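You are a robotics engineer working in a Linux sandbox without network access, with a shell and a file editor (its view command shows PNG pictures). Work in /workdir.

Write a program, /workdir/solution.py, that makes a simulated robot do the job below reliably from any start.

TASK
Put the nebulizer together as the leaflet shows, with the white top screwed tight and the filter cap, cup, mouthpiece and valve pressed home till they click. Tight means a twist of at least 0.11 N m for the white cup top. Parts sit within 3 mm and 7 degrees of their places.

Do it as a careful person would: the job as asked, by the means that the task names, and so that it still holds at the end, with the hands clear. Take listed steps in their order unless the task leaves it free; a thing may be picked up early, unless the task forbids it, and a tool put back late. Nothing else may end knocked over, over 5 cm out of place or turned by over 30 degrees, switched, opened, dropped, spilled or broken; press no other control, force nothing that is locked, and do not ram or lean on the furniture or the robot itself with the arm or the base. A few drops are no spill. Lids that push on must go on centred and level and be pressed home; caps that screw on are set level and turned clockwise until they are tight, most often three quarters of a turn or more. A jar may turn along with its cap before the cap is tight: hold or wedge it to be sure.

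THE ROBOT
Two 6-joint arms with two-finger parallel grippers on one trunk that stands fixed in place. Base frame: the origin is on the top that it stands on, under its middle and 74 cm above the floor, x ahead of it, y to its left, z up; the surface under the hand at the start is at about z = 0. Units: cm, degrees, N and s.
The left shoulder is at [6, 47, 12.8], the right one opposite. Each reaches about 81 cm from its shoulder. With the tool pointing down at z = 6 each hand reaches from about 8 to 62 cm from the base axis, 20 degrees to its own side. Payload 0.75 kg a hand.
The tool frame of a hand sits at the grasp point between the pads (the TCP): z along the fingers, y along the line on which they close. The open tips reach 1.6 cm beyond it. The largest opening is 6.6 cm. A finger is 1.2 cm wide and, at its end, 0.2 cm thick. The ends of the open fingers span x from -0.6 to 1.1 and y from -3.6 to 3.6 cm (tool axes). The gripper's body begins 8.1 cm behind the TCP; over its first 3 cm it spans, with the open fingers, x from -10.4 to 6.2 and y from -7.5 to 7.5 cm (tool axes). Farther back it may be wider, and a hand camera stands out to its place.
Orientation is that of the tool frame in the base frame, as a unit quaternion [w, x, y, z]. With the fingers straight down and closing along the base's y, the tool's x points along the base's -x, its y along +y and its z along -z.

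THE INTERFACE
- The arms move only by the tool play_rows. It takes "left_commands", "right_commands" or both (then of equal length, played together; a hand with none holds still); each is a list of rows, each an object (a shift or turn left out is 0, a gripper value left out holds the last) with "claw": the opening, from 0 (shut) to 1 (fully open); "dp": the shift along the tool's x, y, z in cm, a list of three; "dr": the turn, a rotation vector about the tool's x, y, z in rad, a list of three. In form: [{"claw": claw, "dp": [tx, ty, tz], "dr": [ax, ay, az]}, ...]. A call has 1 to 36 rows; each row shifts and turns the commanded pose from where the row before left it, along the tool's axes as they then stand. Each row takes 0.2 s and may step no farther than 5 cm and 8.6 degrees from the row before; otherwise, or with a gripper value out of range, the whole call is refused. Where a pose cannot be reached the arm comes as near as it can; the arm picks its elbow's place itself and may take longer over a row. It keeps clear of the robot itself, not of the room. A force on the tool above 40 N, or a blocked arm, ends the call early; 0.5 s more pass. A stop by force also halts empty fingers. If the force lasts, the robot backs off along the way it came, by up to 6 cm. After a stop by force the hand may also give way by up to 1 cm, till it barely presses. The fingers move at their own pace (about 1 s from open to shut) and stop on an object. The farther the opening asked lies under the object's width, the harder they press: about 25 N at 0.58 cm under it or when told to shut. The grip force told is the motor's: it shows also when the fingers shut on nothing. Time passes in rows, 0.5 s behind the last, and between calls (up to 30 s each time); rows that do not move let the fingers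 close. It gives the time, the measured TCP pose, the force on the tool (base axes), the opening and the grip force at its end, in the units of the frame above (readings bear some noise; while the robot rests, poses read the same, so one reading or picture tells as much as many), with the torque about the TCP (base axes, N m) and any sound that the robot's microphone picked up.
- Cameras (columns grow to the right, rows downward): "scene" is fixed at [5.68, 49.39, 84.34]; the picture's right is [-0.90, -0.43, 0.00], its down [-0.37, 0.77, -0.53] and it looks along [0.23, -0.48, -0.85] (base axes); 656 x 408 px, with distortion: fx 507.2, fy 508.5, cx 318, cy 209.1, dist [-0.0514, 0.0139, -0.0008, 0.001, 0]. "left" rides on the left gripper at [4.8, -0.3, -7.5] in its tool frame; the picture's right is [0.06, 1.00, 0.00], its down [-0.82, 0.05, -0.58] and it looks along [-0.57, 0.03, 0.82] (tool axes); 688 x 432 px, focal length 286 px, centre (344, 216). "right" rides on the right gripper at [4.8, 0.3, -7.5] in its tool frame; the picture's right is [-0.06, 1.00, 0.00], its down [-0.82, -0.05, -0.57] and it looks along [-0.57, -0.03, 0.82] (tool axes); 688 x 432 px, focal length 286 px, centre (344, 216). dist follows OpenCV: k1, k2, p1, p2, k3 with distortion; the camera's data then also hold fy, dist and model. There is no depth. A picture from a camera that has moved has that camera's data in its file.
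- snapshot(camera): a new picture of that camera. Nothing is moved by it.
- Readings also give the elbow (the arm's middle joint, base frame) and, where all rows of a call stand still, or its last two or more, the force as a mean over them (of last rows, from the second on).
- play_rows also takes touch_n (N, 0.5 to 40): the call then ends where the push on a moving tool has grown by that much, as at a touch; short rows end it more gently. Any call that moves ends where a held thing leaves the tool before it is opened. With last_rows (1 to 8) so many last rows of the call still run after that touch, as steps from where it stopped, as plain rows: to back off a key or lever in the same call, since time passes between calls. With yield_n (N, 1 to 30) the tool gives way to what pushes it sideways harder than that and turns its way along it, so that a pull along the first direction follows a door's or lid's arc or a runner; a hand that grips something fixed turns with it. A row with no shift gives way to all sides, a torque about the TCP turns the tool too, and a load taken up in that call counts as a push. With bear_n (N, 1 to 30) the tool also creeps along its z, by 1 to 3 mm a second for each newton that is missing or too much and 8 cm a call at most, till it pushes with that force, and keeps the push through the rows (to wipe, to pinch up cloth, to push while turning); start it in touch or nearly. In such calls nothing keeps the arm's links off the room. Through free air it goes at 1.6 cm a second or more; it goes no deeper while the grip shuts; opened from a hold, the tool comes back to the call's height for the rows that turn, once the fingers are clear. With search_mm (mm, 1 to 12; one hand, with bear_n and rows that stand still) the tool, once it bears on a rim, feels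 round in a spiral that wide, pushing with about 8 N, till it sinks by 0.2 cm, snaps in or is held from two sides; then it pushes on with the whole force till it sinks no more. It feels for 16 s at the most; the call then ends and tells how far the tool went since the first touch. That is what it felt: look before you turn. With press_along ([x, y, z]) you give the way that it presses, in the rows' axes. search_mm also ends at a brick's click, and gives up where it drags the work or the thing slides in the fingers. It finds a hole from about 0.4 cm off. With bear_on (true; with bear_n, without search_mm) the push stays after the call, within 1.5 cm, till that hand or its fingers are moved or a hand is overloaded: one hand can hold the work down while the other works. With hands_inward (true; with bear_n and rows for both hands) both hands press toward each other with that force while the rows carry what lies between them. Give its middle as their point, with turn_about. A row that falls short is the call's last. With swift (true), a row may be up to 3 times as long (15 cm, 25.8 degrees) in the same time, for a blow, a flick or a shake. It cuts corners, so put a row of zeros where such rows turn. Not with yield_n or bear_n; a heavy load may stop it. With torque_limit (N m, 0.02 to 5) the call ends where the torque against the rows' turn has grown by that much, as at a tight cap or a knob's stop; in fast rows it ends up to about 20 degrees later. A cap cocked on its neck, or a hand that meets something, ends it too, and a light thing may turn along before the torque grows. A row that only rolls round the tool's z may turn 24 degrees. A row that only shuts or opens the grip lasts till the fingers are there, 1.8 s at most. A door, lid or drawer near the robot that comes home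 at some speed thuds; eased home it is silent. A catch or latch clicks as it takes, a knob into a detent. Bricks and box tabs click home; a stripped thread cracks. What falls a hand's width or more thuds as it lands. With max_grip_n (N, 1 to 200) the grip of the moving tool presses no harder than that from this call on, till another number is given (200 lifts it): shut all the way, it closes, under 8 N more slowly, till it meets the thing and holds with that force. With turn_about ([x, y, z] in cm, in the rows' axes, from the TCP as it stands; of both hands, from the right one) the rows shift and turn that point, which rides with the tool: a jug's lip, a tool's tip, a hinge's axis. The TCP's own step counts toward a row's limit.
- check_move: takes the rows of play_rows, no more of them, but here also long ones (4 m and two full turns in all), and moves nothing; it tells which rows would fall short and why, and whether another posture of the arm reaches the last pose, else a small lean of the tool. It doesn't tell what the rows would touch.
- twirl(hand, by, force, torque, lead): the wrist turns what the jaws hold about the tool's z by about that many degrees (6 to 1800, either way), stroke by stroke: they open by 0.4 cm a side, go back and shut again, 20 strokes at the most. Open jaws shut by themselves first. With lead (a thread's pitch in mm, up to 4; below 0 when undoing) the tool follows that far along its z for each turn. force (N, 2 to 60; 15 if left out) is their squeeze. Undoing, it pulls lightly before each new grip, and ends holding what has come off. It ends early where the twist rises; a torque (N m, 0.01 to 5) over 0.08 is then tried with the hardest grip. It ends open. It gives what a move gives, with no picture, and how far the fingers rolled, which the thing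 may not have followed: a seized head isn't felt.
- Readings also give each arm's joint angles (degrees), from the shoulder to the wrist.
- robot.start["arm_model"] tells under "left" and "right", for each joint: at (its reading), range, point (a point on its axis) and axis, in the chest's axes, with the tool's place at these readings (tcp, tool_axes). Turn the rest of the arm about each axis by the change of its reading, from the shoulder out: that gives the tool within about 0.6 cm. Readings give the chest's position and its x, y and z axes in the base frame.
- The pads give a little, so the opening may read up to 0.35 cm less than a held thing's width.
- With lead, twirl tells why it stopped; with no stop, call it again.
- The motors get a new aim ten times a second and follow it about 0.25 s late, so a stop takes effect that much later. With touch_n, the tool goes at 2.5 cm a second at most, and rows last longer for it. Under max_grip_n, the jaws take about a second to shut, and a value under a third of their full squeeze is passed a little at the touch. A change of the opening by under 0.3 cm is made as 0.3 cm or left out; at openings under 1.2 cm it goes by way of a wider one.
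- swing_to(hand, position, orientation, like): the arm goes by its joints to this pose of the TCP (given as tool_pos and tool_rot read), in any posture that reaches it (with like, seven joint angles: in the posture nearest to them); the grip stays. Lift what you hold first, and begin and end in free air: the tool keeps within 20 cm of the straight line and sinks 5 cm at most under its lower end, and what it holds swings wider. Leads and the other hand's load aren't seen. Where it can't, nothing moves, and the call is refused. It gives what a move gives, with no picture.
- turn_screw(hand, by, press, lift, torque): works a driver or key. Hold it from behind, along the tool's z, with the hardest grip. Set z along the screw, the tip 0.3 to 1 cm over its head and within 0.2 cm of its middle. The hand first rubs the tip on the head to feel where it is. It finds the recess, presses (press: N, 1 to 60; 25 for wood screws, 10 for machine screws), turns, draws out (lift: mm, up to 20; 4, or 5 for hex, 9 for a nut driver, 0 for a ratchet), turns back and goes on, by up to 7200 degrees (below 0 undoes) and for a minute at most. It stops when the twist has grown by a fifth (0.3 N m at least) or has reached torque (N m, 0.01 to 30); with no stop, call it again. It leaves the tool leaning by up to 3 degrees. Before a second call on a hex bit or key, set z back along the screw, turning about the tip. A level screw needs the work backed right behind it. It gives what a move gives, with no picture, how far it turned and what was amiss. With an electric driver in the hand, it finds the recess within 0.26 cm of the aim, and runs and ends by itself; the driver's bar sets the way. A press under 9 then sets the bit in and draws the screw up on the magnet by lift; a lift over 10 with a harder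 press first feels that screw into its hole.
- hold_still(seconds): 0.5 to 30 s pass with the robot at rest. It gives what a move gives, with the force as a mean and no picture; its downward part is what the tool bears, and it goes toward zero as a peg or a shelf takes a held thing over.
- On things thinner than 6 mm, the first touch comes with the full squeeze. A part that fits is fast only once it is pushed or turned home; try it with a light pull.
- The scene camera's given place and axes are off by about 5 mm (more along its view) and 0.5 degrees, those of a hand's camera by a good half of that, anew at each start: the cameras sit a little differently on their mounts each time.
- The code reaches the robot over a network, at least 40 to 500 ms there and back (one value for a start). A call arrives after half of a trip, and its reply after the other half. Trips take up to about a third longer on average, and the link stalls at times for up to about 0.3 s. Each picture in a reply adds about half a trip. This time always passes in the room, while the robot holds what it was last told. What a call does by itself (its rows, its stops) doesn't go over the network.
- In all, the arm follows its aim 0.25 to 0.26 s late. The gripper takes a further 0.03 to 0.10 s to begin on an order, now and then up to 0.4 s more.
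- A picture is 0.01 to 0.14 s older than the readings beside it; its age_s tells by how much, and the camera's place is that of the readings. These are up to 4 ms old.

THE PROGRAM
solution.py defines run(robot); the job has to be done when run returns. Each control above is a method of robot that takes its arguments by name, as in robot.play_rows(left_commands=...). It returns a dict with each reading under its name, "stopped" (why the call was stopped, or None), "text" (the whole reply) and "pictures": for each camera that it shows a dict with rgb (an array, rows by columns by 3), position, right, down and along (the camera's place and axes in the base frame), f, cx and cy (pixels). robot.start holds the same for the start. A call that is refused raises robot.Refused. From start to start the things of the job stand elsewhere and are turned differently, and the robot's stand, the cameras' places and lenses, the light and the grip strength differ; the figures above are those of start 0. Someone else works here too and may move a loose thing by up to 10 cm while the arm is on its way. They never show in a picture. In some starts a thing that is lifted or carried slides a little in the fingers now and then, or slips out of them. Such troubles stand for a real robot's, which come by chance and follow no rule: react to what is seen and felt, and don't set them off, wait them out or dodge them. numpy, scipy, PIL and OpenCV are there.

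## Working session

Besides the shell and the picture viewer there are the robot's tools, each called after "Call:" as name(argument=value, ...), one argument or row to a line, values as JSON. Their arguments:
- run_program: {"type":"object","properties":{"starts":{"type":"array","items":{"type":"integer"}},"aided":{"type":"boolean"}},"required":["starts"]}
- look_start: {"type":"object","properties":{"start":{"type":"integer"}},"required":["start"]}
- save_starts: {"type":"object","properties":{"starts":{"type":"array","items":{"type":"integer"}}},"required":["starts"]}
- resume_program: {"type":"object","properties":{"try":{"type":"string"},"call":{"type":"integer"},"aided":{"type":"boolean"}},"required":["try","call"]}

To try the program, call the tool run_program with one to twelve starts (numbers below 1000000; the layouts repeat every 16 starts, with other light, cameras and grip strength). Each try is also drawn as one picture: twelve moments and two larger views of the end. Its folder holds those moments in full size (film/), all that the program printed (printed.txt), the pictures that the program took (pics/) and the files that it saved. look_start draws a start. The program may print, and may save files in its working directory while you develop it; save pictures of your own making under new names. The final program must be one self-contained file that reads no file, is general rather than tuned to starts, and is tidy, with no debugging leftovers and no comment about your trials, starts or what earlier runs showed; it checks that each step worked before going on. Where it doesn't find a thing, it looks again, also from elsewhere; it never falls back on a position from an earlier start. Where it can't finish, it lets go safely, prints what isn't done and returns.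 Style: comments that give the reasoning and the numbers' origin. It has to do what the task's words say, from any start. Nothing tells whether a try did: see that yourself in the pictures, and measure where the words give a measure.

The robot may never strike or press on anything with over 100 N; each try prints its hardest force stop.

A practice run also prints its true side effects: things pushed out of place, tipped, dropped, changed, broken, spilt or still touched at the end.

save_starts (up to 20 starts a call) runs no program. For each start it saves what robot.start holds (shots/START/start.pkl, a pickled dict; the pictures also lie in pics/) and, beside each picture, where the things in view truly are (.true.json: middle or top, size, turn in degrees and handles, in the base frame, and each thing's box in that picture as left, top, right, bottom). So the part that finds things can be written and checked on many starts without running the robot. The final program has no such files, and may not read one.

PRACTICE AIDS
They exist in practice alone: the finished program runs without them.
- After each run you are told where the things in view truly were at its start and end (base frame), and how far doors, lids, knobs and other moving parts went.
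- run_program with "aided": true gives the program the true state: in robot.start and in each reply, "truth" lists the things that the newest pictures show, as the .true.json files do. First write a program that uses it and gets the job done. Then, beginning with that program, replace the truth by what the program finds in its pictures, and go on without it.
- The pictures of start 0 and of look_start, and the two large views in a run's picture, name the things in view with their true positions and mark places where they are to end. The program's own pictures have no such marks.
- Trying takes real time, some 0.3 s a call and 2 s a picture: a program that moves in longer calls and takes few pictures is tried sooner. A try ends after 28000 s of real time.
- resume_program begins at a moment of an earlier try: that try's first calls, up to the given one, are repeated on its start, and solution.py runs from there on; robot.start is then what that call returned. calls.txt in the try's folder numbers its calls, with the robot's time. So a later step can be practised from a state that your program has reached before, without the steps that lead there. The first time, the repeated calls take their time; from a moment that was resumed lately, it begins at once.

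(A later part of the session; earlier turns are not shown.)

```bash
cd /workdir && cat src/70_plan.py src/80_job.py
```

```text
# --------------------------------------------------------------------------
# Choosing how to hold the hand.
# --------------------------------------------------------------------------

def lattice(xs, ys, zs):
    return np.array([(x, y, z) for x in xs for y in ys for z in zs], float)


# Points on the gripper's body and the wrist, from the robot's description.
PALM = np.r_[lattice(np.linspace(-10.4, 6.2, 8), np.linspace(-7.5, 7.5, 7), (-8.1, -11.5)),
             lattice((-4, 0, 4), (-4, 0, 4), (-15, -19, -23))]
# Points on one finger, with its pad at y = 0.
FINGER = np.concatenate([np.linspace(FINGER_OUTLINE[first], last, 6) for first, last in (
    (1, (-3.5, 2.0, -8.1)), (2, (1.75, 0.5, -3.2)), (3, (2.5, 4.0, -8.1)))])


def hand_at(point, yaw, pitch):
    """The tool's pose with the fingertips at the point, the camera looking along `yaw`,
    and the fingers leaning that way from straight down by `pitch`."""
    return shift(*point) @ turn("z", yaw) @ turn("y", 180 - pitch) @ shift(*-PINCH)


def upright(pose):
    return shift(*pose[:3, 3]) @ turn("z", heading(pose[:, 0]))


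def awkwardness(world, arm, tool, width, rise=0.0, skip=()):
    """A cost for holding the tool there and lifting it by `rise`; infinite if the arm
    can't, or if the hand would touch anything but `skip`."""
    high = shift(0, 0, rise) @ tool
    if np.linalg.norm(carry(high, (0, 0, -arm.hand)) - arm.shoulder) > arm.upper + arm.fore + 2:
        return np.inf
    palm = carry(tool, PALM)
    # The robot's trunk stands on the origin, and the trays' pegs are 2 cm high.
    room = min(world.clearance(palm, skip), np.hypot(*palm[:, :2].T).min() - 7, palm[:, 2].min() - 2)
    fingers = np.concatenate([(FINGER + (0, width / 2, 0)) * (1, side, 1) for side in (1, -1)])
    gap = world.clearance(carry(tool, fingers), skip)
    if room < 0.8 or gap < 0.2:
        return np.inf
    postures = np.array([arm.joints_for(tool), arm.joints_for(high)])
    if not all(arm.can_hold(joints) for joints in postures) or np.ptp(postures, axis=0).max() > 60:
        return np.inf
    elbow, wrist = postures[:, 2].min() - arm.crank, postures[:, 4].min()
    return (2 / room ** 2 + 0.3 / (gap + 0.3) ** 2 + (20 / elbow) ** 2 + (15 / wrist) ** 2
            + np.sum((postures[0, [3, 4, 5]] / (100, 150, 150)) ** 4))


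def best_grasp(world, name, source, places):
    """The cheapest way to take the part from `source` to one of `places`:
    cost, arm, the tool's pose in the part's frame, and the place, turned as need be."""
    part, options = PARTS[name], [(np.inf, None, None, None)]
    width = min(part.width + 1.6, WIDEST)
    yaws = np.arange(0, 360, 10)
    if name == "mouthpiece":   # the spout has to pass between the fingers
        yaws = yaws[np.abs(wrapped(yaws - 90, 180)) <= 20]
    turns = yaws[None, :] - yaws[:, None]
    barred = np.where(turns % (part.shape.period or 10), np.inf, 0)
    for pitch in (0, 10, -10, 20, -20, 28, 36, 44):
        leaning = (pitch / 22) ** 2
        if leaning > min(option[0] for option in options):
            break
        grasps = [hand_at((0, 0, part.pinch), yaw, pitch) for yaw in yaws]
        for arm in world.arms:
            taking = np.array([awkwardness(world, arm, source @ grasp, width, 3, [name])
                               for grasp in grasps])
            if taking.min() == np.inf:
                continue
            for place in places:
                giving = np.array([awkwardness(world, arm, place @ grasp, width, part.entry + 1, [name])
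                                   for grasp in grasps])
                costs = leaning + taking[:, None] + giving + barred
                take, give = np.unravel_index(costs.argmin(), costs.shape)
                options.append((costs.min(), arm, grasps[take], place @ turn("z", turns[take, give])))
    return min(options, key=lambda option: option[0])


def cheapest(options, purpose):
    cost, *choice = min(options, key=lambda option: option[0])
    if cost == np.inf:
        raise Trouble(f"no hand can get near enough {purpose}")
    return choice


def best_reach(world, point, width, swings, name):
    """The arm, yaw and pitch with which to work on a point from as steep as can be,
    leaving the hand room to swing about it by the given angles."""
    options = []
    for arm in world.arms:
        for yaw in heading(point - arm.shoulder) + np.arange(-90, 91, 15):
            for pitch in (0, 5, 10, 15, 20, 26):
                cost = max(awkwardness(world, arm, hand_at(point, yaw + swing, pitch), width, 2, [name])
                           for swing in swings)
                options.append((cost + (pitch / 10) ** 2, arm, yaw, pitch))
    return cheapest(options, f"to fasten the {name}")


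def best_viewpoint(world, point, distance, slant, aside):
    """The arm and the tool's pose for a look at the point, at least `slant` off the
    vertical, and about `aside` off the line from the shoulder."""
    options = []
    for arm in world.arms:
        outward = heading(point - arm.shoulder)
        for yaw in np.arange(-90, 91, 10):
            for pitch in (-10, 0, 12, 25, 38):
                # 17 degrees off the tool's axis lies the middle of what the fingers leave free.
                ray = turn("z", outward + yaw) @ turn("y", -max(slant, pitch + 17))
                pose = (hand_at(point + distance * ray[:3, 2], outward + yaw, pitch)
                        @ shift(*PINCH - arm.mount[:3, 3]))
                cost = awkwardness(world, arm, pose, WIDEST) + (pitch / 25) ** 2
                options.append((cost + ((yaw - aside) / 20) ** 2, arm, pose))
    return cheapest(options, "to look")


# --------------------------------------------------------------------------
# The job.
# --------------------------------------------------------------------------

class Job:
    def __init__(self, robot):
        self.arms = [Arm(robot, "left"), Arm(robot, "right")]
        self.world = World(robot, self.arms,
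                           {**FURNITURE, **{name: part.shape for name, part in PARTS.items()}})
        self.things = self.world.things
        self.parked = set()
        self.missed = set()   # things that a picture did not show where they should be
        self.sought = set()   # things that were looked for since the last part went home
        for arm in self.arms:
            self.world.find_mount(arm, robot.start["pictures"][arm.side])

    def seat(self, name, above=0.0):
        return self.things["compressor"].pose @ shift(*PARTS[name].seat) @ shift(0, 0, above)

    # ---- Getting about ----

    def safe_height(self, arm):
        """For the TCP: 1.6 cm of fingertips, the load, and 3 cm to spare."""
        tops = [thing.pose[2, 3] + tube[1]
                for thing in self.things.values() for tube in thing.shape.tubes]
        return max([10, *tops]) + 4.6 + (PARTS[arm.load.name].pinch if arm.load else 0)

    def park(self, arm):
        if arm not in self.parked:
            arm.travel(hand_at((26, arm.shoulder[1], 22), 0, 0), self.safe_height(arm))
            self.parked.add(arm)

    def go(self, arm, pose):
        for other in self.arms:
            if other is not arm:
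                self.park(other)
        self.parked.discard(arm)
        arm.travel(arm.raised(pose, 0), self.safe_height(arm))

    # ---- Looking ----

    def enough(self, name):
        return PARTS[name].enough if name in PARTS else 0.58

    def look(self, arm):
        """Takes a picture and checks all that should be in it."""
        view = self.world.view(arm)
        for name in [name for name in self.world.shapes if name in self.things and name != "leaflet"]:
            share = self.world.observe(arm, view, name, self.enough(name) - 0.05)
            if share is not None:
                view.shares[name] = share
                (self.missed.add if share < 0.35 else self.missed.discard)(name)
        log('   look', arm.side, ' '.join(f'{k[:5]}={v:.2f}' for k, v in view.shares.items())); keep(self, arm, view)  #DEV
        return view

    def sees(self, view, name):
        return view.shares.get(name, 0) >= self.enough(name) - 0.05

    def look_at(self, point, distance, slant=0, aside=0):
        arm, pose = best_viewpoint(self.world, point, distance, slant, aside)
        self.go(arm, pose)
        if arm.width < WIDEST - 0.5 and not arm.load:
            arm.jaws(WIDEST)
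        return arm, self.look(arm)

    def search(self, arm, view, name, middle, half):
        low, high = np.subtract(middle[:2], half), np.add(middle[:2], half)
        if name in PARTS:
            stances, grid, blur = [shift(0, 0, 0.3)], 0.15, 1.5
        else:
            yaws = {"compressor": range(0, 360, 10),
                    "leaflet": range(-120, -59, 6)}.get(name, range(0, 90, 10))
            stances, grid, blur = [turn("z", yaw) for yaw in yaws], 0.8, 4
        return self.world.search(arm, view, name, stances, low, high, grid, blur, self.enough(name))

    def find(self, name, around):
        """Looks for a thing round a point, from one place after another, till
        two pictures from different sides agree on where it is."""
        log('-- find', name)  #DEV
        self.sought.add(name)
        distance, half = (22, 10) if name in PARTS else (30, 16)
        for x, y, aside in ((0, 0, 0), (0, 0, -45), (-8, 0, 20), (8, 0, 0), (0, 9, 0), (0, -9, 0)):
            point = np.add(around, (x, y, 0))
            arm, view = self.look_at(point, distance, aside=aside)
            if self.sees(view, name):
                return
            if self.search(arm, view, name, point, half):
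                point[:2] = self.things[name].pose[:2, 3]
                if self.sees(self.look_at(point, distance - 2, aside=aside + 25)[1], name):
                    return
        raise Trouble(f"the {name} was not found")

    def survey(self):
        """Finds the trays, one before each arm, what is on them, and the compressor between."""
        for side, names in (("right", list(PARTS)[3:]), ("left", list(PARTS)[:3])):
            tray = side + " tray"
            self.find(tray, (30.0, 24 if side == "left" else -24, 0))
            middle = self.things[tray].pose[:3, 3]
            for aside in (0, -40, 40):
                if not set(names) <= set(self.things):
                    arm, view = self.look_at(middle, 24, aside=aside)
                    for name in names:
                        if not self.sees(view, name):
                            self.search(arm, view, name, middle, 8)
            if "compressor" not in self.things:
                self.find("compressor", (31.0, 0, 5))
        for name in PARTS:
            if name not in self.things:
                self.find(name, self.things["compressor"].pose[:3, 3])

    def study_cup(self):
        """The cup's square foot shows only from low down."""
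        for aside in (-22, 22):
            arm, view = self.look_at(self.things["cup"].pose[:3, 3], 18, 42, aside)
            view.spin(self.things["cup"])
            self.world.renew(self.world.slots["cup"][5:], [3])
            if (self.world.observe(arm, view, "cup", 0.5) or 0) < 0.5:
                self.missed.add("cup")
                raise Trouble("the cup is not where it was")
            report(self, 'cup')  #DEV

    def track(self, arm, deviations=(0.06, 0.03, 0.06, 0.7, 1.5, 0.7)):
        """Looks round, and finds how the held part sits in the fingers."""
        view = self.look(arm)
        local = copy.copy(view)
        local.pose = inverse(arm.tool) @ view.pose
        lever = lever_of(arm.load.pose[:3, 3] - PINCH)

        def fitted(start, deviations):
            seen = Body(arm.load.shape, start)
            local.fit(seen, lever @ spread(*deviations) @ lever.T)
            return local.agreement(seen)[0], seen.pose
        share, pose = fitted(arm.load.pose, deviations)
        if share < 0.68:   # it may have slid down between the pads, or swung about them
            starts = [shift(*PINCH - slide * arm.tool[2, :3]) @ turn("y", swing) @ shift(*-PINCH)
                      for slide in (-0.4, 0, 0.4, 0.8) for swing in (-14, -7, 0, 7, 14)]
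            other = max((fitted(start @ arm.load.pose, (0.2, 0.04, 0.2, 1, 4, 2)) for start in starts),
                        key=lambda fit: fit[0])
            log('   wide track', round(share, 2), round(other[0], 2))  #DEV
            if other[0] > share + 0.08:
                share, pose = other
        log('   track', round(share, 2), step_between(arm.load.pose, pose), 'w', arm.width, arm.reply[arm.side + '_gripper_force'])  #DEV
        if share > 0.45:
            arm.load.pose = pose
        keep(self, arm, view)  #DEV
        return view

    # ---- Handling ----

    def pick(self, arm, name, grasp):
        part = PARTS[name]

        def above(height):
            return shift(0, 0, height) @ upright(self.things[name].pose) @ grasp
        head = part.height - part.pinch
        self.go(arm, above(max(head + 2.5, 7 - part.pinch)))
        arm.jaws(min(part.width + 2, WIDEST))
        for height in (head + 1, 0.5, 0, None):
            if not self.sees(self.look(arm), name):
                self.missed.add(name)
            if name in self.missed or (self.missed - self.sought) & set(PARTS):
                raise Trouble("something has been moved")
            if height is not None:
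                arm.move(above(height), pace=0.8)
                log('   miss', step_between(above(height), arm.tool))  #DEV
        report(self, name)  #DEV
        arm.jaws(0, max_grip_n=part.grip)
        log('   shut', arm.width, arm.reply[arm.side + '_gripper_force'])  #DEV
        if not 0.55 * part.width < arm.width < part.width + 0.4:
            raise Trouble(f"the fingers did not get hold of the {name}")
        pose = inverse(arm.tool) @ self.things.pop(name).pose
        pose[1, 3] -= carry(pose, (0, 0, part.pinch))[1]   # the fingers centre it
        shape = squeezed_filter_shape(arm.width, pose[1, :3]) if name == "filter" else part.shape
        arm.load = Load(name, shape.on_white(), pose, arm.tool)
        arm.move(shift(0, 0, 3) @ arm.tool, pace=0.6, free=False)
        self.track(arm, (0.1, 0.04, 0.1, 1.2, 3, 2))

    def place(self, arm, yaw):
        """Sets the held part on its seat, turned by `yaw`, and lets go."""
        name = arm.load.name
        part = PARTS[name]

        def above(height):
            return self.seat(name, part.proud + height) @ turn("z", yaw) @ inverse(arm.load.pose)
        # From either side the part does not hide its seat.
        self.go(arm, above(part.entry + 2.5) @ shift(0, 4.5, 0))
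        views = [self.track(arm)]
        arm.move(arm.raised(above(part.entry + 2.5) @ shift(0, -4.5, 0), 0))
        views.append(self.track(arm))
        if not any(self.sees(view, "compressor") for view in views):
            self.missed.add("compressor")
            raise Trouble("the compressor is not where it was")
        for height in (1.8, 1.1, 0.65, 0.35):
            arm.move(above(part.entry + height), pace=0.8)
            self.track(arm)
            log('   miss', step_between(above(part.entry + height), arm.tool))  #DEV
        arm.heard = ""
        for height in np.linspace(part.entry - 0.3, 0, int(part.entry / 0.8) + 2):
            arm.move(above(height), pace=0.25, free=False)
            log('   in', round(height, 2), step_between(above(height), arm.tool), arm.reply[arm.side + '_force'])  #DEV
        for _ in range(6):
            force = arm.push(3)
            log('   push', step_between(above(0), arm.tool), arm.reply.get(arm.side + '_mean force'))  #DEV
            if "snap" in arm.heard or force > 8:
                break
        arm.relax()
        self.world.loosen("compressor", JOSTLED)
        self.track(arm)
        log('   rest', step_between(above(0), arm.tool))  #DEV
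        if step_between(above(0), arm.tool)[2] > 0.45 and name not in ('mouthpiece', 'valve'):
            raise Trouble(f"the {name} does not go in")
        self.release(arm)

    def release(self, arm):
        name = arm.load.name
        part = PARTS[name]
        self.world.put(name, arm.tool @ arm.load.pose, (0.2, 0.2, 0.3, 2, 2, 4))
        self.things[name].shape = part.shape.on_white()
        arm.load = None
        arm.jaws(min(part.width + 1.6, WIDEST))
        self.look(arm)
        clear = shift(0, 0, part.height - part.pinch + 1.5) @ arm.tool
        arm.move(arm.raised(clear, 0), pace=0.8, free=False)
        self.look(arm)
        report(self, name)  #DEV

    def press(self, name):
        """Presses a part home from above with the fingertips, till it clicks."""
        part, (width, depth) = PARTS[name], CLICKING[name]
        arm, yaw, pitch = best_reach(self.world, self.seat(name, part.height)[:3, 3], width, [0], name)
        log('press', name, arm.side, pitch)  #DEV

        def above(height):
            rim = self.seat(name, part.proud + part.height + height)[:3, 3]
            rim[2] = self.things[name].pose[2, 3] + part.height + height  #DEV
            return hand_at(rim, yaw, pitch) @ shift(-0.05, 0, depth - 0.1)
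        self.go(arm, above(depth + 2.5))
        self.look(arm)
        arm.jaws(width, max_grip_n=200)
        for height in (1.3, 0.5):
            arm.move(above(depth + height), pace=0.6)
            self.look(arm)
            log('   miss', step_between(above(depth + height), arm.tool))  #DEV
        arm.heard = ""
        arm.move(above(0), pace=0.3)
        for _ in range(14):
            force = arm.push(4)
            log('   push', step_between(above(0), arm.tool), arm.reply.get(arm.side + '_mean force'), arm.width)  #DEV
            if "snap" in arm.heard or force > 35:
                break
        arm.relax()
        arm.move(arm.raised(above(depth + 1.5), 0), pace=0.6, free=False)
        self.world.loosen(name, (0.2, 0.2, 0.2, 2, 2, 2))
        self.world.loosen("compressor", JOSTLED)
        arm.jaws(WIDEST)
        self.look(arm)
        report(self, name)  #DEV
        if "snap" not in arm.heard:
            raise Trouble(f"the {name} did not click")

    def screw(self):
        """Turns the top clockwise, stroke by stroke, till it is tight."""
        arm, yaw, pitch = best_reach(self.world, self.seat("top", 0.8)[:3, 3], WIDEST, [-54, 0, 54], "top")
        log('screw', arm.side, pitch)  #DEV

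        def at(angle, height):
            return hand_at(self.seat("top", 0.8 + height)[:3, 3], yaw + angle, pitch)
        self.go(arm, at(54, 5.5))
        arm.jaws(WIDEST)
        for height in (3, 0.6):
            self.look(arm)
            arm.move(at(54, height), pace=0.8)
        twists, tight = [], False
        for _ in range(14):
            self.look(arm)
            arm.move(at(54, 0), pace=0.6)
            level = step_between(at(54, 0), arm.tool)[2] - 0.08
            log('   miss', step_between(at(54, 0), arm.tool))  #DEV
            arm.jaws(0, max_grip_n=9)
            angle, gain = 54, 0
            while angle > -54 and not tight:
                angle -= 12 if gain < 0.06 else 2.5
                arm.move(at(angle, level + 0.3 * (angle - 54) / 360), free=False)
                twists.append(-arm.tool[:3, 2] @ arm.reply[arm.side + "_torque"])
                gain = twists[-1] - np.median(twists[:18])
                tight = np.mean(twists[-2:]) - np.median(twists[:18]) > 0.18
                log('   turn', angle, '%.3f %.3f' % (twists[-1], gain), step_between(at(angle, 0), arm.tool), arm.width, arm.reply[arm.side + '_gripper_force'])  #DEV
            arm.relax()
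            arm.jaws(WIDEST)
            self.world.loosen("top", (0.15, 0.15, 0.15, 1, 1, 0))
            self.world.loosen("compressor", JOSTLED)
            self.look(arm)
            report(self, 'top')  #DEV
            if tight:
                break
            arm.follow([arm.joints_for(at(back, 0.6)) for back in np.arange(angle, 55, 6)])
        arm.move(arm.raised(shift(0, 0, 4.5) @ arm.tool, 0), pace=0.8, free=False)
        self.look(arm)
        if not tight:
            raise Trouble("the top did not get tight")

    def bring(self, name):
        """Takes the part to its seat. If no hand can turn it far enough on the way,
        it is first set there turned, and then taken again."""
        if name == "cup":
            self.study_cup()
        source, seat = upright(self.things[name].pose), self.seat(name, PARTS[name].proud)
        cost, arm, grasp, place = best_grasp(self.world, name, source, [seat])
        if arm is None:
            halfway = [seat @ turn("z", yaw) for yaw in range(45, 360, 45)]
            halfway = [pose for pose in halfway if best_grasp(self.world, name, pose, [seat])[0] < 3]
            cost, arm, grasp, place = best_grasp(self.world, name, source, halfway)
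        if arm is None:
            raise Trouble(f"no hand can bring the {name} to its place")
        log('   plan', round(cost, 2), arm.side, round(180 - tilt_of(grasp)))  #DEV
        self.yaw = heading((inverse(seat) @ place)[:, 0])
        self.pick(arm, name, grasp)

    def sits(self, name, proud):
        """Whether the part was seen within the task's 3 mm and 7 degrees of its seat."""
        off = inverse(self.seat(name, proud)) @ self.things[name].pose
        period = PARTS[name].shape.period
        log('   off', name, off[:3, 3], round(tilt_of(off), 1), round(heading(off[:, 0]), 1))  #DEV
        if name in ('mouthpiece', 'valve') and abs(off[2, 3]) < 1.5: off[2, 3] = 0  #DEV
        return (name not in self.missed and np.linalg.norm(off[:3, 3]) < 0.3 and tilt_of(off) < 7
                and (not period or abs(wrapped(heading(off[:, 0]), period)) < 7))

    def fit(self, name):
        """One attempt to bring a part home from wherever it is."""
        part = PARTS[name]
        for other in [other for other in self.things if other in self.missed]:
            self.find(other, self.things[other].pose[:3, 3])
        holders = [arm for arm in self.arms if arm.load]
        if not holders and not self.sits(name, part.proud):
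            self.bring(name)
        clicked = False
        for arm in self.arms:
            if arm.load:
                self.place(arm, self.yaw)
                clicked = "snap" in arm.heard
        if not self.sits(name, part.proud):
            raise Trouble(f"the {name} does not sit right")
        if name == "top":
            self.screw()
        if name in CLICKING and not clicked:
            self.press(name)
        if not self.sits(name, 0):
            raise Trouble(f"the {name} is not home")
        if name == 'mouthpiece': PARTS[name] = part = part._replace(seat=(3.5, 0, self.things[name].pose[2, 3])); PARTS['valve'] = PARTS['valve']._replace(seat=(3.5, 0, part.seat[2] + 3.8))  #DEV
        compressor = self.things["compressor"]
        compressor.shape = compressor.shape.joined(self.things.pop(name).shape, part.seat)
        self.world.shapes["compressor"] = compressor.shape
        self.sought.clear()

    def recover(self):
        for arm in self.arms:
            if arm.load and arm.width < 0.5 * PARTS[arm.load.name].width:
                log('   LOST', arm.load.name); self.look(arm); arm.robot.snapshot(camera='scene')  #DEV
                raise SystemError


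JOSTLED = (0.15, 0.15, 0, 0, 0, 1)


def run(robot):
    job = Job(robot)
    job.survey()
    for name in job.things: report(job, name)  #DEV
    for name in PARTS:
        for attempt in range(5):
            log('== fit', name, attempt)  #DEV
            try:
                job.fit(name)
                break
            except Trouble as trouble:
                print(name, 'TROUBLE', trouble); log('TROUBLE', trouble)  #DEV
                job.recover()
        else:
            break
    else:
        print('done')
    for arm in job.arms:
        job.park(arm)
```

```bash
cd /workdir && cat dev/rec.py dev/build.py dev/lib.py dev/ed.py dev/show.py dev/c2.py dev/j1.py; ls runs; ls runs/009_start5
```

```text
import pickle, traceback
np.set_printoptions(precision=2, suppress=True, linewidth=200)
LOG = []
class Rec:
    def __init__(s, robot):
        s.robot = robot; s.start = robot.start; s.Refused = robot.Refused; LOG.append(('start', {}, robot.start, '')); s.tag = ''
    def __getattr__(s, n):
        def f(**kw):
            r = getattr(s.robot, n)(**kw); LOG.append((n, kw, r, s.tag))
            extra = [l for l in r.get('text', '').split('\n') if l and not l.startswith(('left_', 'right_', 'chest', 'clock', 'left joints', 'right joints', 'stops so far'))]
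            if extra and n != 'snapshot': log('     #', n, extra)
            return r
        return f
def dump():
    out = []
    for n, kw, r, tag in LOG:
        r = dict(r)
        r['pictures'] = {c: {**{k: v for k, v in p.items() if k != 'rgb'}, 'jpg': cv2.imencode('.jpg', p['rgb'], [cv2.IMWRITE_JPEG_QUALITY, 97, cv2.IMWRITE_JPEG_SAMPLING_FACTOR, cv2.IMWRITE_JPEG_SAMPLING_FACTOR_444])[1]} for c, p in r.get('pictures', {}).items()}
        out.append((n, kw, r, tag))
    pickle.dump(out, open('log.pkl', 'wb')); pickle.dump(KEPT, open('kept.pkl', 'wb'))
OUT = open('log.txt', 'w')
def log(*a): print(f'[{len(LOG) - 1}]', *a, file=OUT, flush=True)
KEPT = {}
def keep(job, arm, view):
    KEPT[max(i for i, e in enumerate(LOG) if e[0] == 'snapshot')] = dict(side=arm.side, pose=view.pose.copy(), tool=arm.tool, width=arm.width, things={n: b.pose.copy() for n, b in job.things.items()}, load=arm.load and (arm.load.name, arm.load.pose.copy()), errors=arm.errors.copy())
TRUE_NAMES = {'nebulizer leaflet': 'leaflet', 'nebulizer compressor': 'compressor', 'air filter': 'filter', 'green baffle': 'baffle', 'blue filter cap': 'cap', 'nebulizer cup': 'cup', 'white cup top': 'top', 'clear mouthpiece': 'mouthpiece', 'orange valve': 'valve', 'gray peg tray': 'right tray', 'small gray tray': 'left tray'}
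def report(job, name):
    P = job.things[name].pose; t = None
    for e in LOG:
        for x in e[2].get('truth') or []:
            if TRUE_NAMES.get(x['name']) == name: t = x
    rel = inverse(job.things['compressor'].pose) @ P
    log('   EST', name, P[:3, 3], 'yaw %.1f tilt %.1f' % (heading(P[:, 0]), tilt_of(P)), 'rel', rel[:3, 3], '' if t is None else f"TRUE {t['centre']} yaw {t.get('yaw')} tilt {t.get('tilt')} z {t.get('foot_top_z')}")
main = globals().get('run')
def run(robot):
    try: main(Rec(robot))
    except Exception: log(traceback.format_exc()); print(traceback.format_exc()[-300:])
    finally: dump()

"""python3 dev/build.py [main.py ...]  -> solution.py ; with --final strips #DEV lines"""
import sys,glob
final='--final' in sys.argv; extra=[a for a in sys.argv[1:] if not a.startswith('--')]
files=sorted(glob.glob('/workdir/src/[0-9]*.py'))+([] if final else ['/workdir/dev/rec.py'])+extra
s=''.join(open(f).read() for f in files)
if final: s=''.join(l for l in s.splitlines(True) if '#DEV' not in l)
open('/workdir/solution.py','w').write(s.rstrip('\n')+'\n'); compile(s,'solution.py','exec'); print(len(s.splitlines()),'lines')
import sys, glob, pickle, os
sys.path.insert(0,'/workdir/dev')
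from sheet import *
def log(*a): print(*a)
def keep(*a): pass
def report(*a): pass
for f in sorted(glob.glob('/workdir/src/[0-8]*.py')): exec(compile(open(f).read(),f,'exec'))
np.set_printoptions(precision=2, suppress=True, linewidth=200)
NAMES={'nebulizer leaflet':'leaflet','nebulizer compressor':'compressor','air filter':'filter','green baffle':'baffle','blue filter cap':'cap','nebulizer cup':'cup','white cup top':'top','clear mouthpiece':'mouthpiece','orange valve':'valve','gray peg tray':'trayR','small gray tray':'trayL'}
def builder(n): return globals()[n.rstrip('LR')+'_shape']
def true_pose(t):
    n=NAMES[t['name']]; P=shift(*t['centre'][:2],t['foot_top_z'][0])@turn('z',t['yaw'])
    if n=='mouthpiece': P=P@shift(0,1.45,0)
    return P
def campose(p):
    T=np.eye(4); T[:3,:3]=Rotation.from_matrix(np.array([p['right'],p['down'],p['along']]).T).as_matrix(); T[:3,3]=p['position']; return T
def darkmask(v):
    d=(cv2.GaussianBlur(v.rgb,(0,0),1).max(2)<0.42*np.percentile(v.rgb[:150].max(2),60)).astype(np.uint8)
    d[:135]=0
    n,lab,st,_=cv2.connectedComponentsWithStats(cv2.morphologyEx(d,cv2.MORPH_OPEN,np.ones((5,5))))
    m=np.isin(lab,[i for i in range(1,n) if st[i,4]>5000]).astype(np.uint8)
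    v.free[cv2.dilate(m,np.ones((13,13)))>0]=0
def draw(v,bodies,hiding=(),zoom=2,box=None):
    im=cv2.resize(v.rgb,None,fx=zoom,fy=zoom,interpolation=cv2.INTER_CUBIC)
    for b in bodies:
        _,px,out,_,looks=v.edges_of(b,[*bodies,*hiding]); d,w=v.match(px,out,looks,2)
        for p,dd,ww in zip(px,d,w):
            c=(0,255,0) if ww>0 and abs(dd)<0.6 else (255,255,0) if ww>0 and abs(dd)<1.2 else (255,0,0)
            cv2.circle(im,tuple(np.round((p+0.5)*zoom-0.5).astype(int).tolist()),1,c,-1)
    if box: im=im[int(box[1]*zoom):int(box[3]*zoom),int(box[0]*zoom):int(box[2]*zoom)]
    return im
def coarse(v,bodies,rng=24):
    E=[v.edges_of(b,bodies) for b in bodies]; px=np.concatenate([e[1] for e in E])[::2]; out=np.concatenate([e[2] for e in E])[::2]; lk=np.concatenate([e[4] for e in E])[::2]
    ch=cv2.GaussianBlur(v.channels,(0,0),2.5); g=np.stack(np.meshgrid(np.arange(-rng,rng+1,2),np.arange(-rng,rng+1,2)),-1).reshape(-1,2)
    P=px[:,None]+g; r=np.arange(len(px))
    f=(sample(ch,P-2*out[:,None])-sample(ch,P+2*out[:,None]))[r,:,lk[:,0]]*lk[:,1:]*sample(v.free,P)
    d=g[np.tanh(f/20).sum(0).argmax()]
    v.pose=v.pose@turn('y',-np.degrees(d[0]/v.focal)*0.9)@turn('x',np.degrees(d[1]/v.focal)*0.9)

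def truth_of(st):
    import json
    T={}
    for f in glob.glob(f'/workdir/shots/{st}/pics/*.true.json'):
        d=json.load(open(f)); d=d if isinstance(d,list) else d.get('things',d)
        for t in d:
            if t['name'] in NAMES: T[NAMES[t['name']]]=true_pose(t)
    return T
def load(run):
    L=pickle.load(open(f'/workdir/runs/{run}/log.pkl','rb'))
    for i,(n,kw,r,tag) in enumerate(L):
        for c,p in r.get('pictures',{}).items():
            if 'jpg' in p: p['rgb']=cv2.imdecode(p['jpg'],1)
    return L
def scene_of(L,K,i):
    k=K[i]; v=View(L[i][2]['pictures'][k['side']],k['pose']); v.hide_fingers(k['tool'],k['width'])
    SH={**FURNITURE,**{n:p.shape for n,p in PARTS.items()}}
    if len(k['things'])>=3 and i>22:
        for n,p in PARTS.items():
            if n in k['things'] or (k['load'] and k['load'][0]==n): break
            SH['compressor']=SH['compressor'].joined(p.shape.on_white(),p.seat)
    B={n:Body(SH[n].on_white() if p[2,3]>5 else SH[n],p) for n,p in k['things'].items()}
    if k['load']:
        n,p=k['load']; B[n]=Body(squeezed_filter_shape(k['width'],p[1,:3]) if n=='filter' else SH[n].on_white(),k['tool']@p)
    return v,B
def kept(run): return pickle.load(open(f'/workdir/runs/{run}/kept.pkl','rb'))
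def sub(p,a,b):
    p='/workdir/'+p; s=open(p).read(); assert s.count(a)==1,(p,a,s.count(a)); open(p,'w').write(s.replace(a,b))
def cut(p,a,b,new):
    p='/workdir/'+p; s=open(p).read(); i=s.index(a); j=s.index(b,i) if b else len(s); open(p,'w').write(s[:i]+new+s[j:])
G,S,M,T,V,A,W,P,J=('src/'+n+'.py' for n in '10_geometry 20_shape 30_models 35_parts 40_vision 50_arm 60_world 70_plan 80_job'.split())
"""show.py RUN idx... : overlay of believed poses; -f full, -n no overlay, -z:NAME zoom on a thing"""
from lib import *
run=sys.argv[1]; L=load(run); K=pickle.load(open(f'/workdir/runs/{run}/kept.pkl','rb'))
full='-f' in sys.argv; ids=[int(a) for a in sys.argv[2:] if a[0]!='-']; ims=[]; z=[a[3:] for a in sys.argv if a.startswith('-z:')]
for i in ids:
    v,B=scene_of(L,K,i)
    box=(184,0,504,300); zoom=1.25
    if z: c=v.project(carry(B[z[0]].pose,(0,0,1.5))); c=np.clip(c,60,(628,372)); box=(c[0]-60,c[1]-60,c[0]+60,c[1]+60); zoom=3
    for b in ([[]] if '-n' in sys.argv else [[],list(B.values())] if '-b' in sys.argv else [list(B.values())]):
        ims.append(draw(v,b,zoom=1) if full else draw(v,b,zoom=zoom,box=tuple(np.round(box))))
sheet(ims,cols=(2 if len(ims)<=4 else 3) if full else min(4,len(ims)),labels=np.repeat(ids,len(ims)//len(ids)).tolist())
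from lib import *
D=[]
for r,i,rgb,f,c,free,vp,p,y in pickle.load(open('/tmp/cups.pkl','rb')):
    v=View(dict(rgb=rgb,f=f,cx=c[0]+.5,cy=c[1]+.5),vp); v.free=free; D.append((r,i,v,p,y))
Y=np.arange(0,90,0.5)
def scores(view,cup,half=1.36,sole=0.03,sig=1.0,rng=1.0,vert=1.33):
    grey=cv2.GaussianBlur(view.rgb.astype(np.float32).mean(2),(0,0),0.7)
    bevels=Shape()
    bevels.rim(sole,0,BRIGHT,"near",core=(half,half),spacing=0.08)
    for q in range(4):
        corner=turn('z',90*q)[:3,:3]@(vert,vert,0)
        bevels.line(corner,corner+1.8*UP,np.cross(UP,corner),BRIGHT,0.08)
    bevels.box((-half+.15,-half+.15,0),(half-.15,half-.15,2)); bevels.tube(1.85,5.8,-1,2.25)
    offs=lattice(*[np.arange(-rng,rng+.01,0.5)]*2,[0])[:,:2]
    out=[]
    for yaw in Y:
        _,px,n,_,_=view.edges_of(Body(bevels,shift(*cup[:3,3])@turn('z',yaw)))
        at=px[:,None]+offs; mid=sample(grey,at)
        ridge=mid-np.maximum(sample(grey,at+1.7*n[:,None]),sample(grey,at-1.7*n[:,None])) if sig==0 else mid-(sample(grey,at+1.7*n[:,None])+sample(grey,at-1.7*n[:,None]))/2
        out.append(np.tanh(ridge/8).mean(0).max())
    return np.array(out)


def cen(s): 
    w=np.maximum(s-0.5*s.max(),0); return np.degrees(np.angle(w@np.exp(4j*np.radians(Y))))/4
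for rng in (0,0.5,1.0):
 for half,sole in ((1.33,0.0),(1.36,0.03)):
  for vert in (1.31,1.35):
    S=np.array([scores(v,p,half,sole,rng=rng,vert=vert) for r,i,v,p,y in D])
    e=np.array([wrapped(cen(s)-d[4],90) for s,d in zip(S,D)])
    e2=np.array([wrapped(cen(s)-d[4],90) for s,d in zip(S[::2]+S[1::2],D[::2])])
    print(rng,half,sole,vert,'score %.2f min %.2f'%(np.mean([s.max() for s in S]),np.min([s.max() for s in S])),e.round(1),e2.round(1))
from lib import *
class Fake:
    def __init__(s,start): s.start=start
run,side,a,b=sys.argv[1],sys.argv[2],int(sys.argv[3]),int(sys.argv[4])
L=pickle.load(open(f'runs/{run}/log.pkl','rb')); K=kept(run); arm=Arm(Fake(L[0][2]),side)
arm.errors=K[max(i for i in K if i<=a and K[i]['side']==side)]['errors']; print('err',arm.errors[:12])
q0=None
for i in range(a,b+1):
    if L[i][0]!='play_rows': continue
    arm.read(L[i][2]); q0=arm.joints if q0 is None else q0
    print(i,arm.joints-q0,carry(arm.tool,PINCH),L[i][2].get(side+'_mean force'),L[i][2][side+'_torque'])
print(q0)
for q in (arm.joints,arm.joints+arm.errors[:6]):
    t,ax,p=arm.chain(q); print('levers',-np.cross(ax,carry(t,PINCH)-p)[:,2])
002_start3
003_start3
004_start11
004_start3
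004_start4
004_start8
005_start13
006_start11
006_start3
007_start11
007_start3
008_start11
008_start3
008_start5
008_start6
009_start1
009_start11
009_start5
009_start6
calls.txt
film
film.png
kept.pkl
log.pkl
log.txt
pics
printed.txt
solution.py
```

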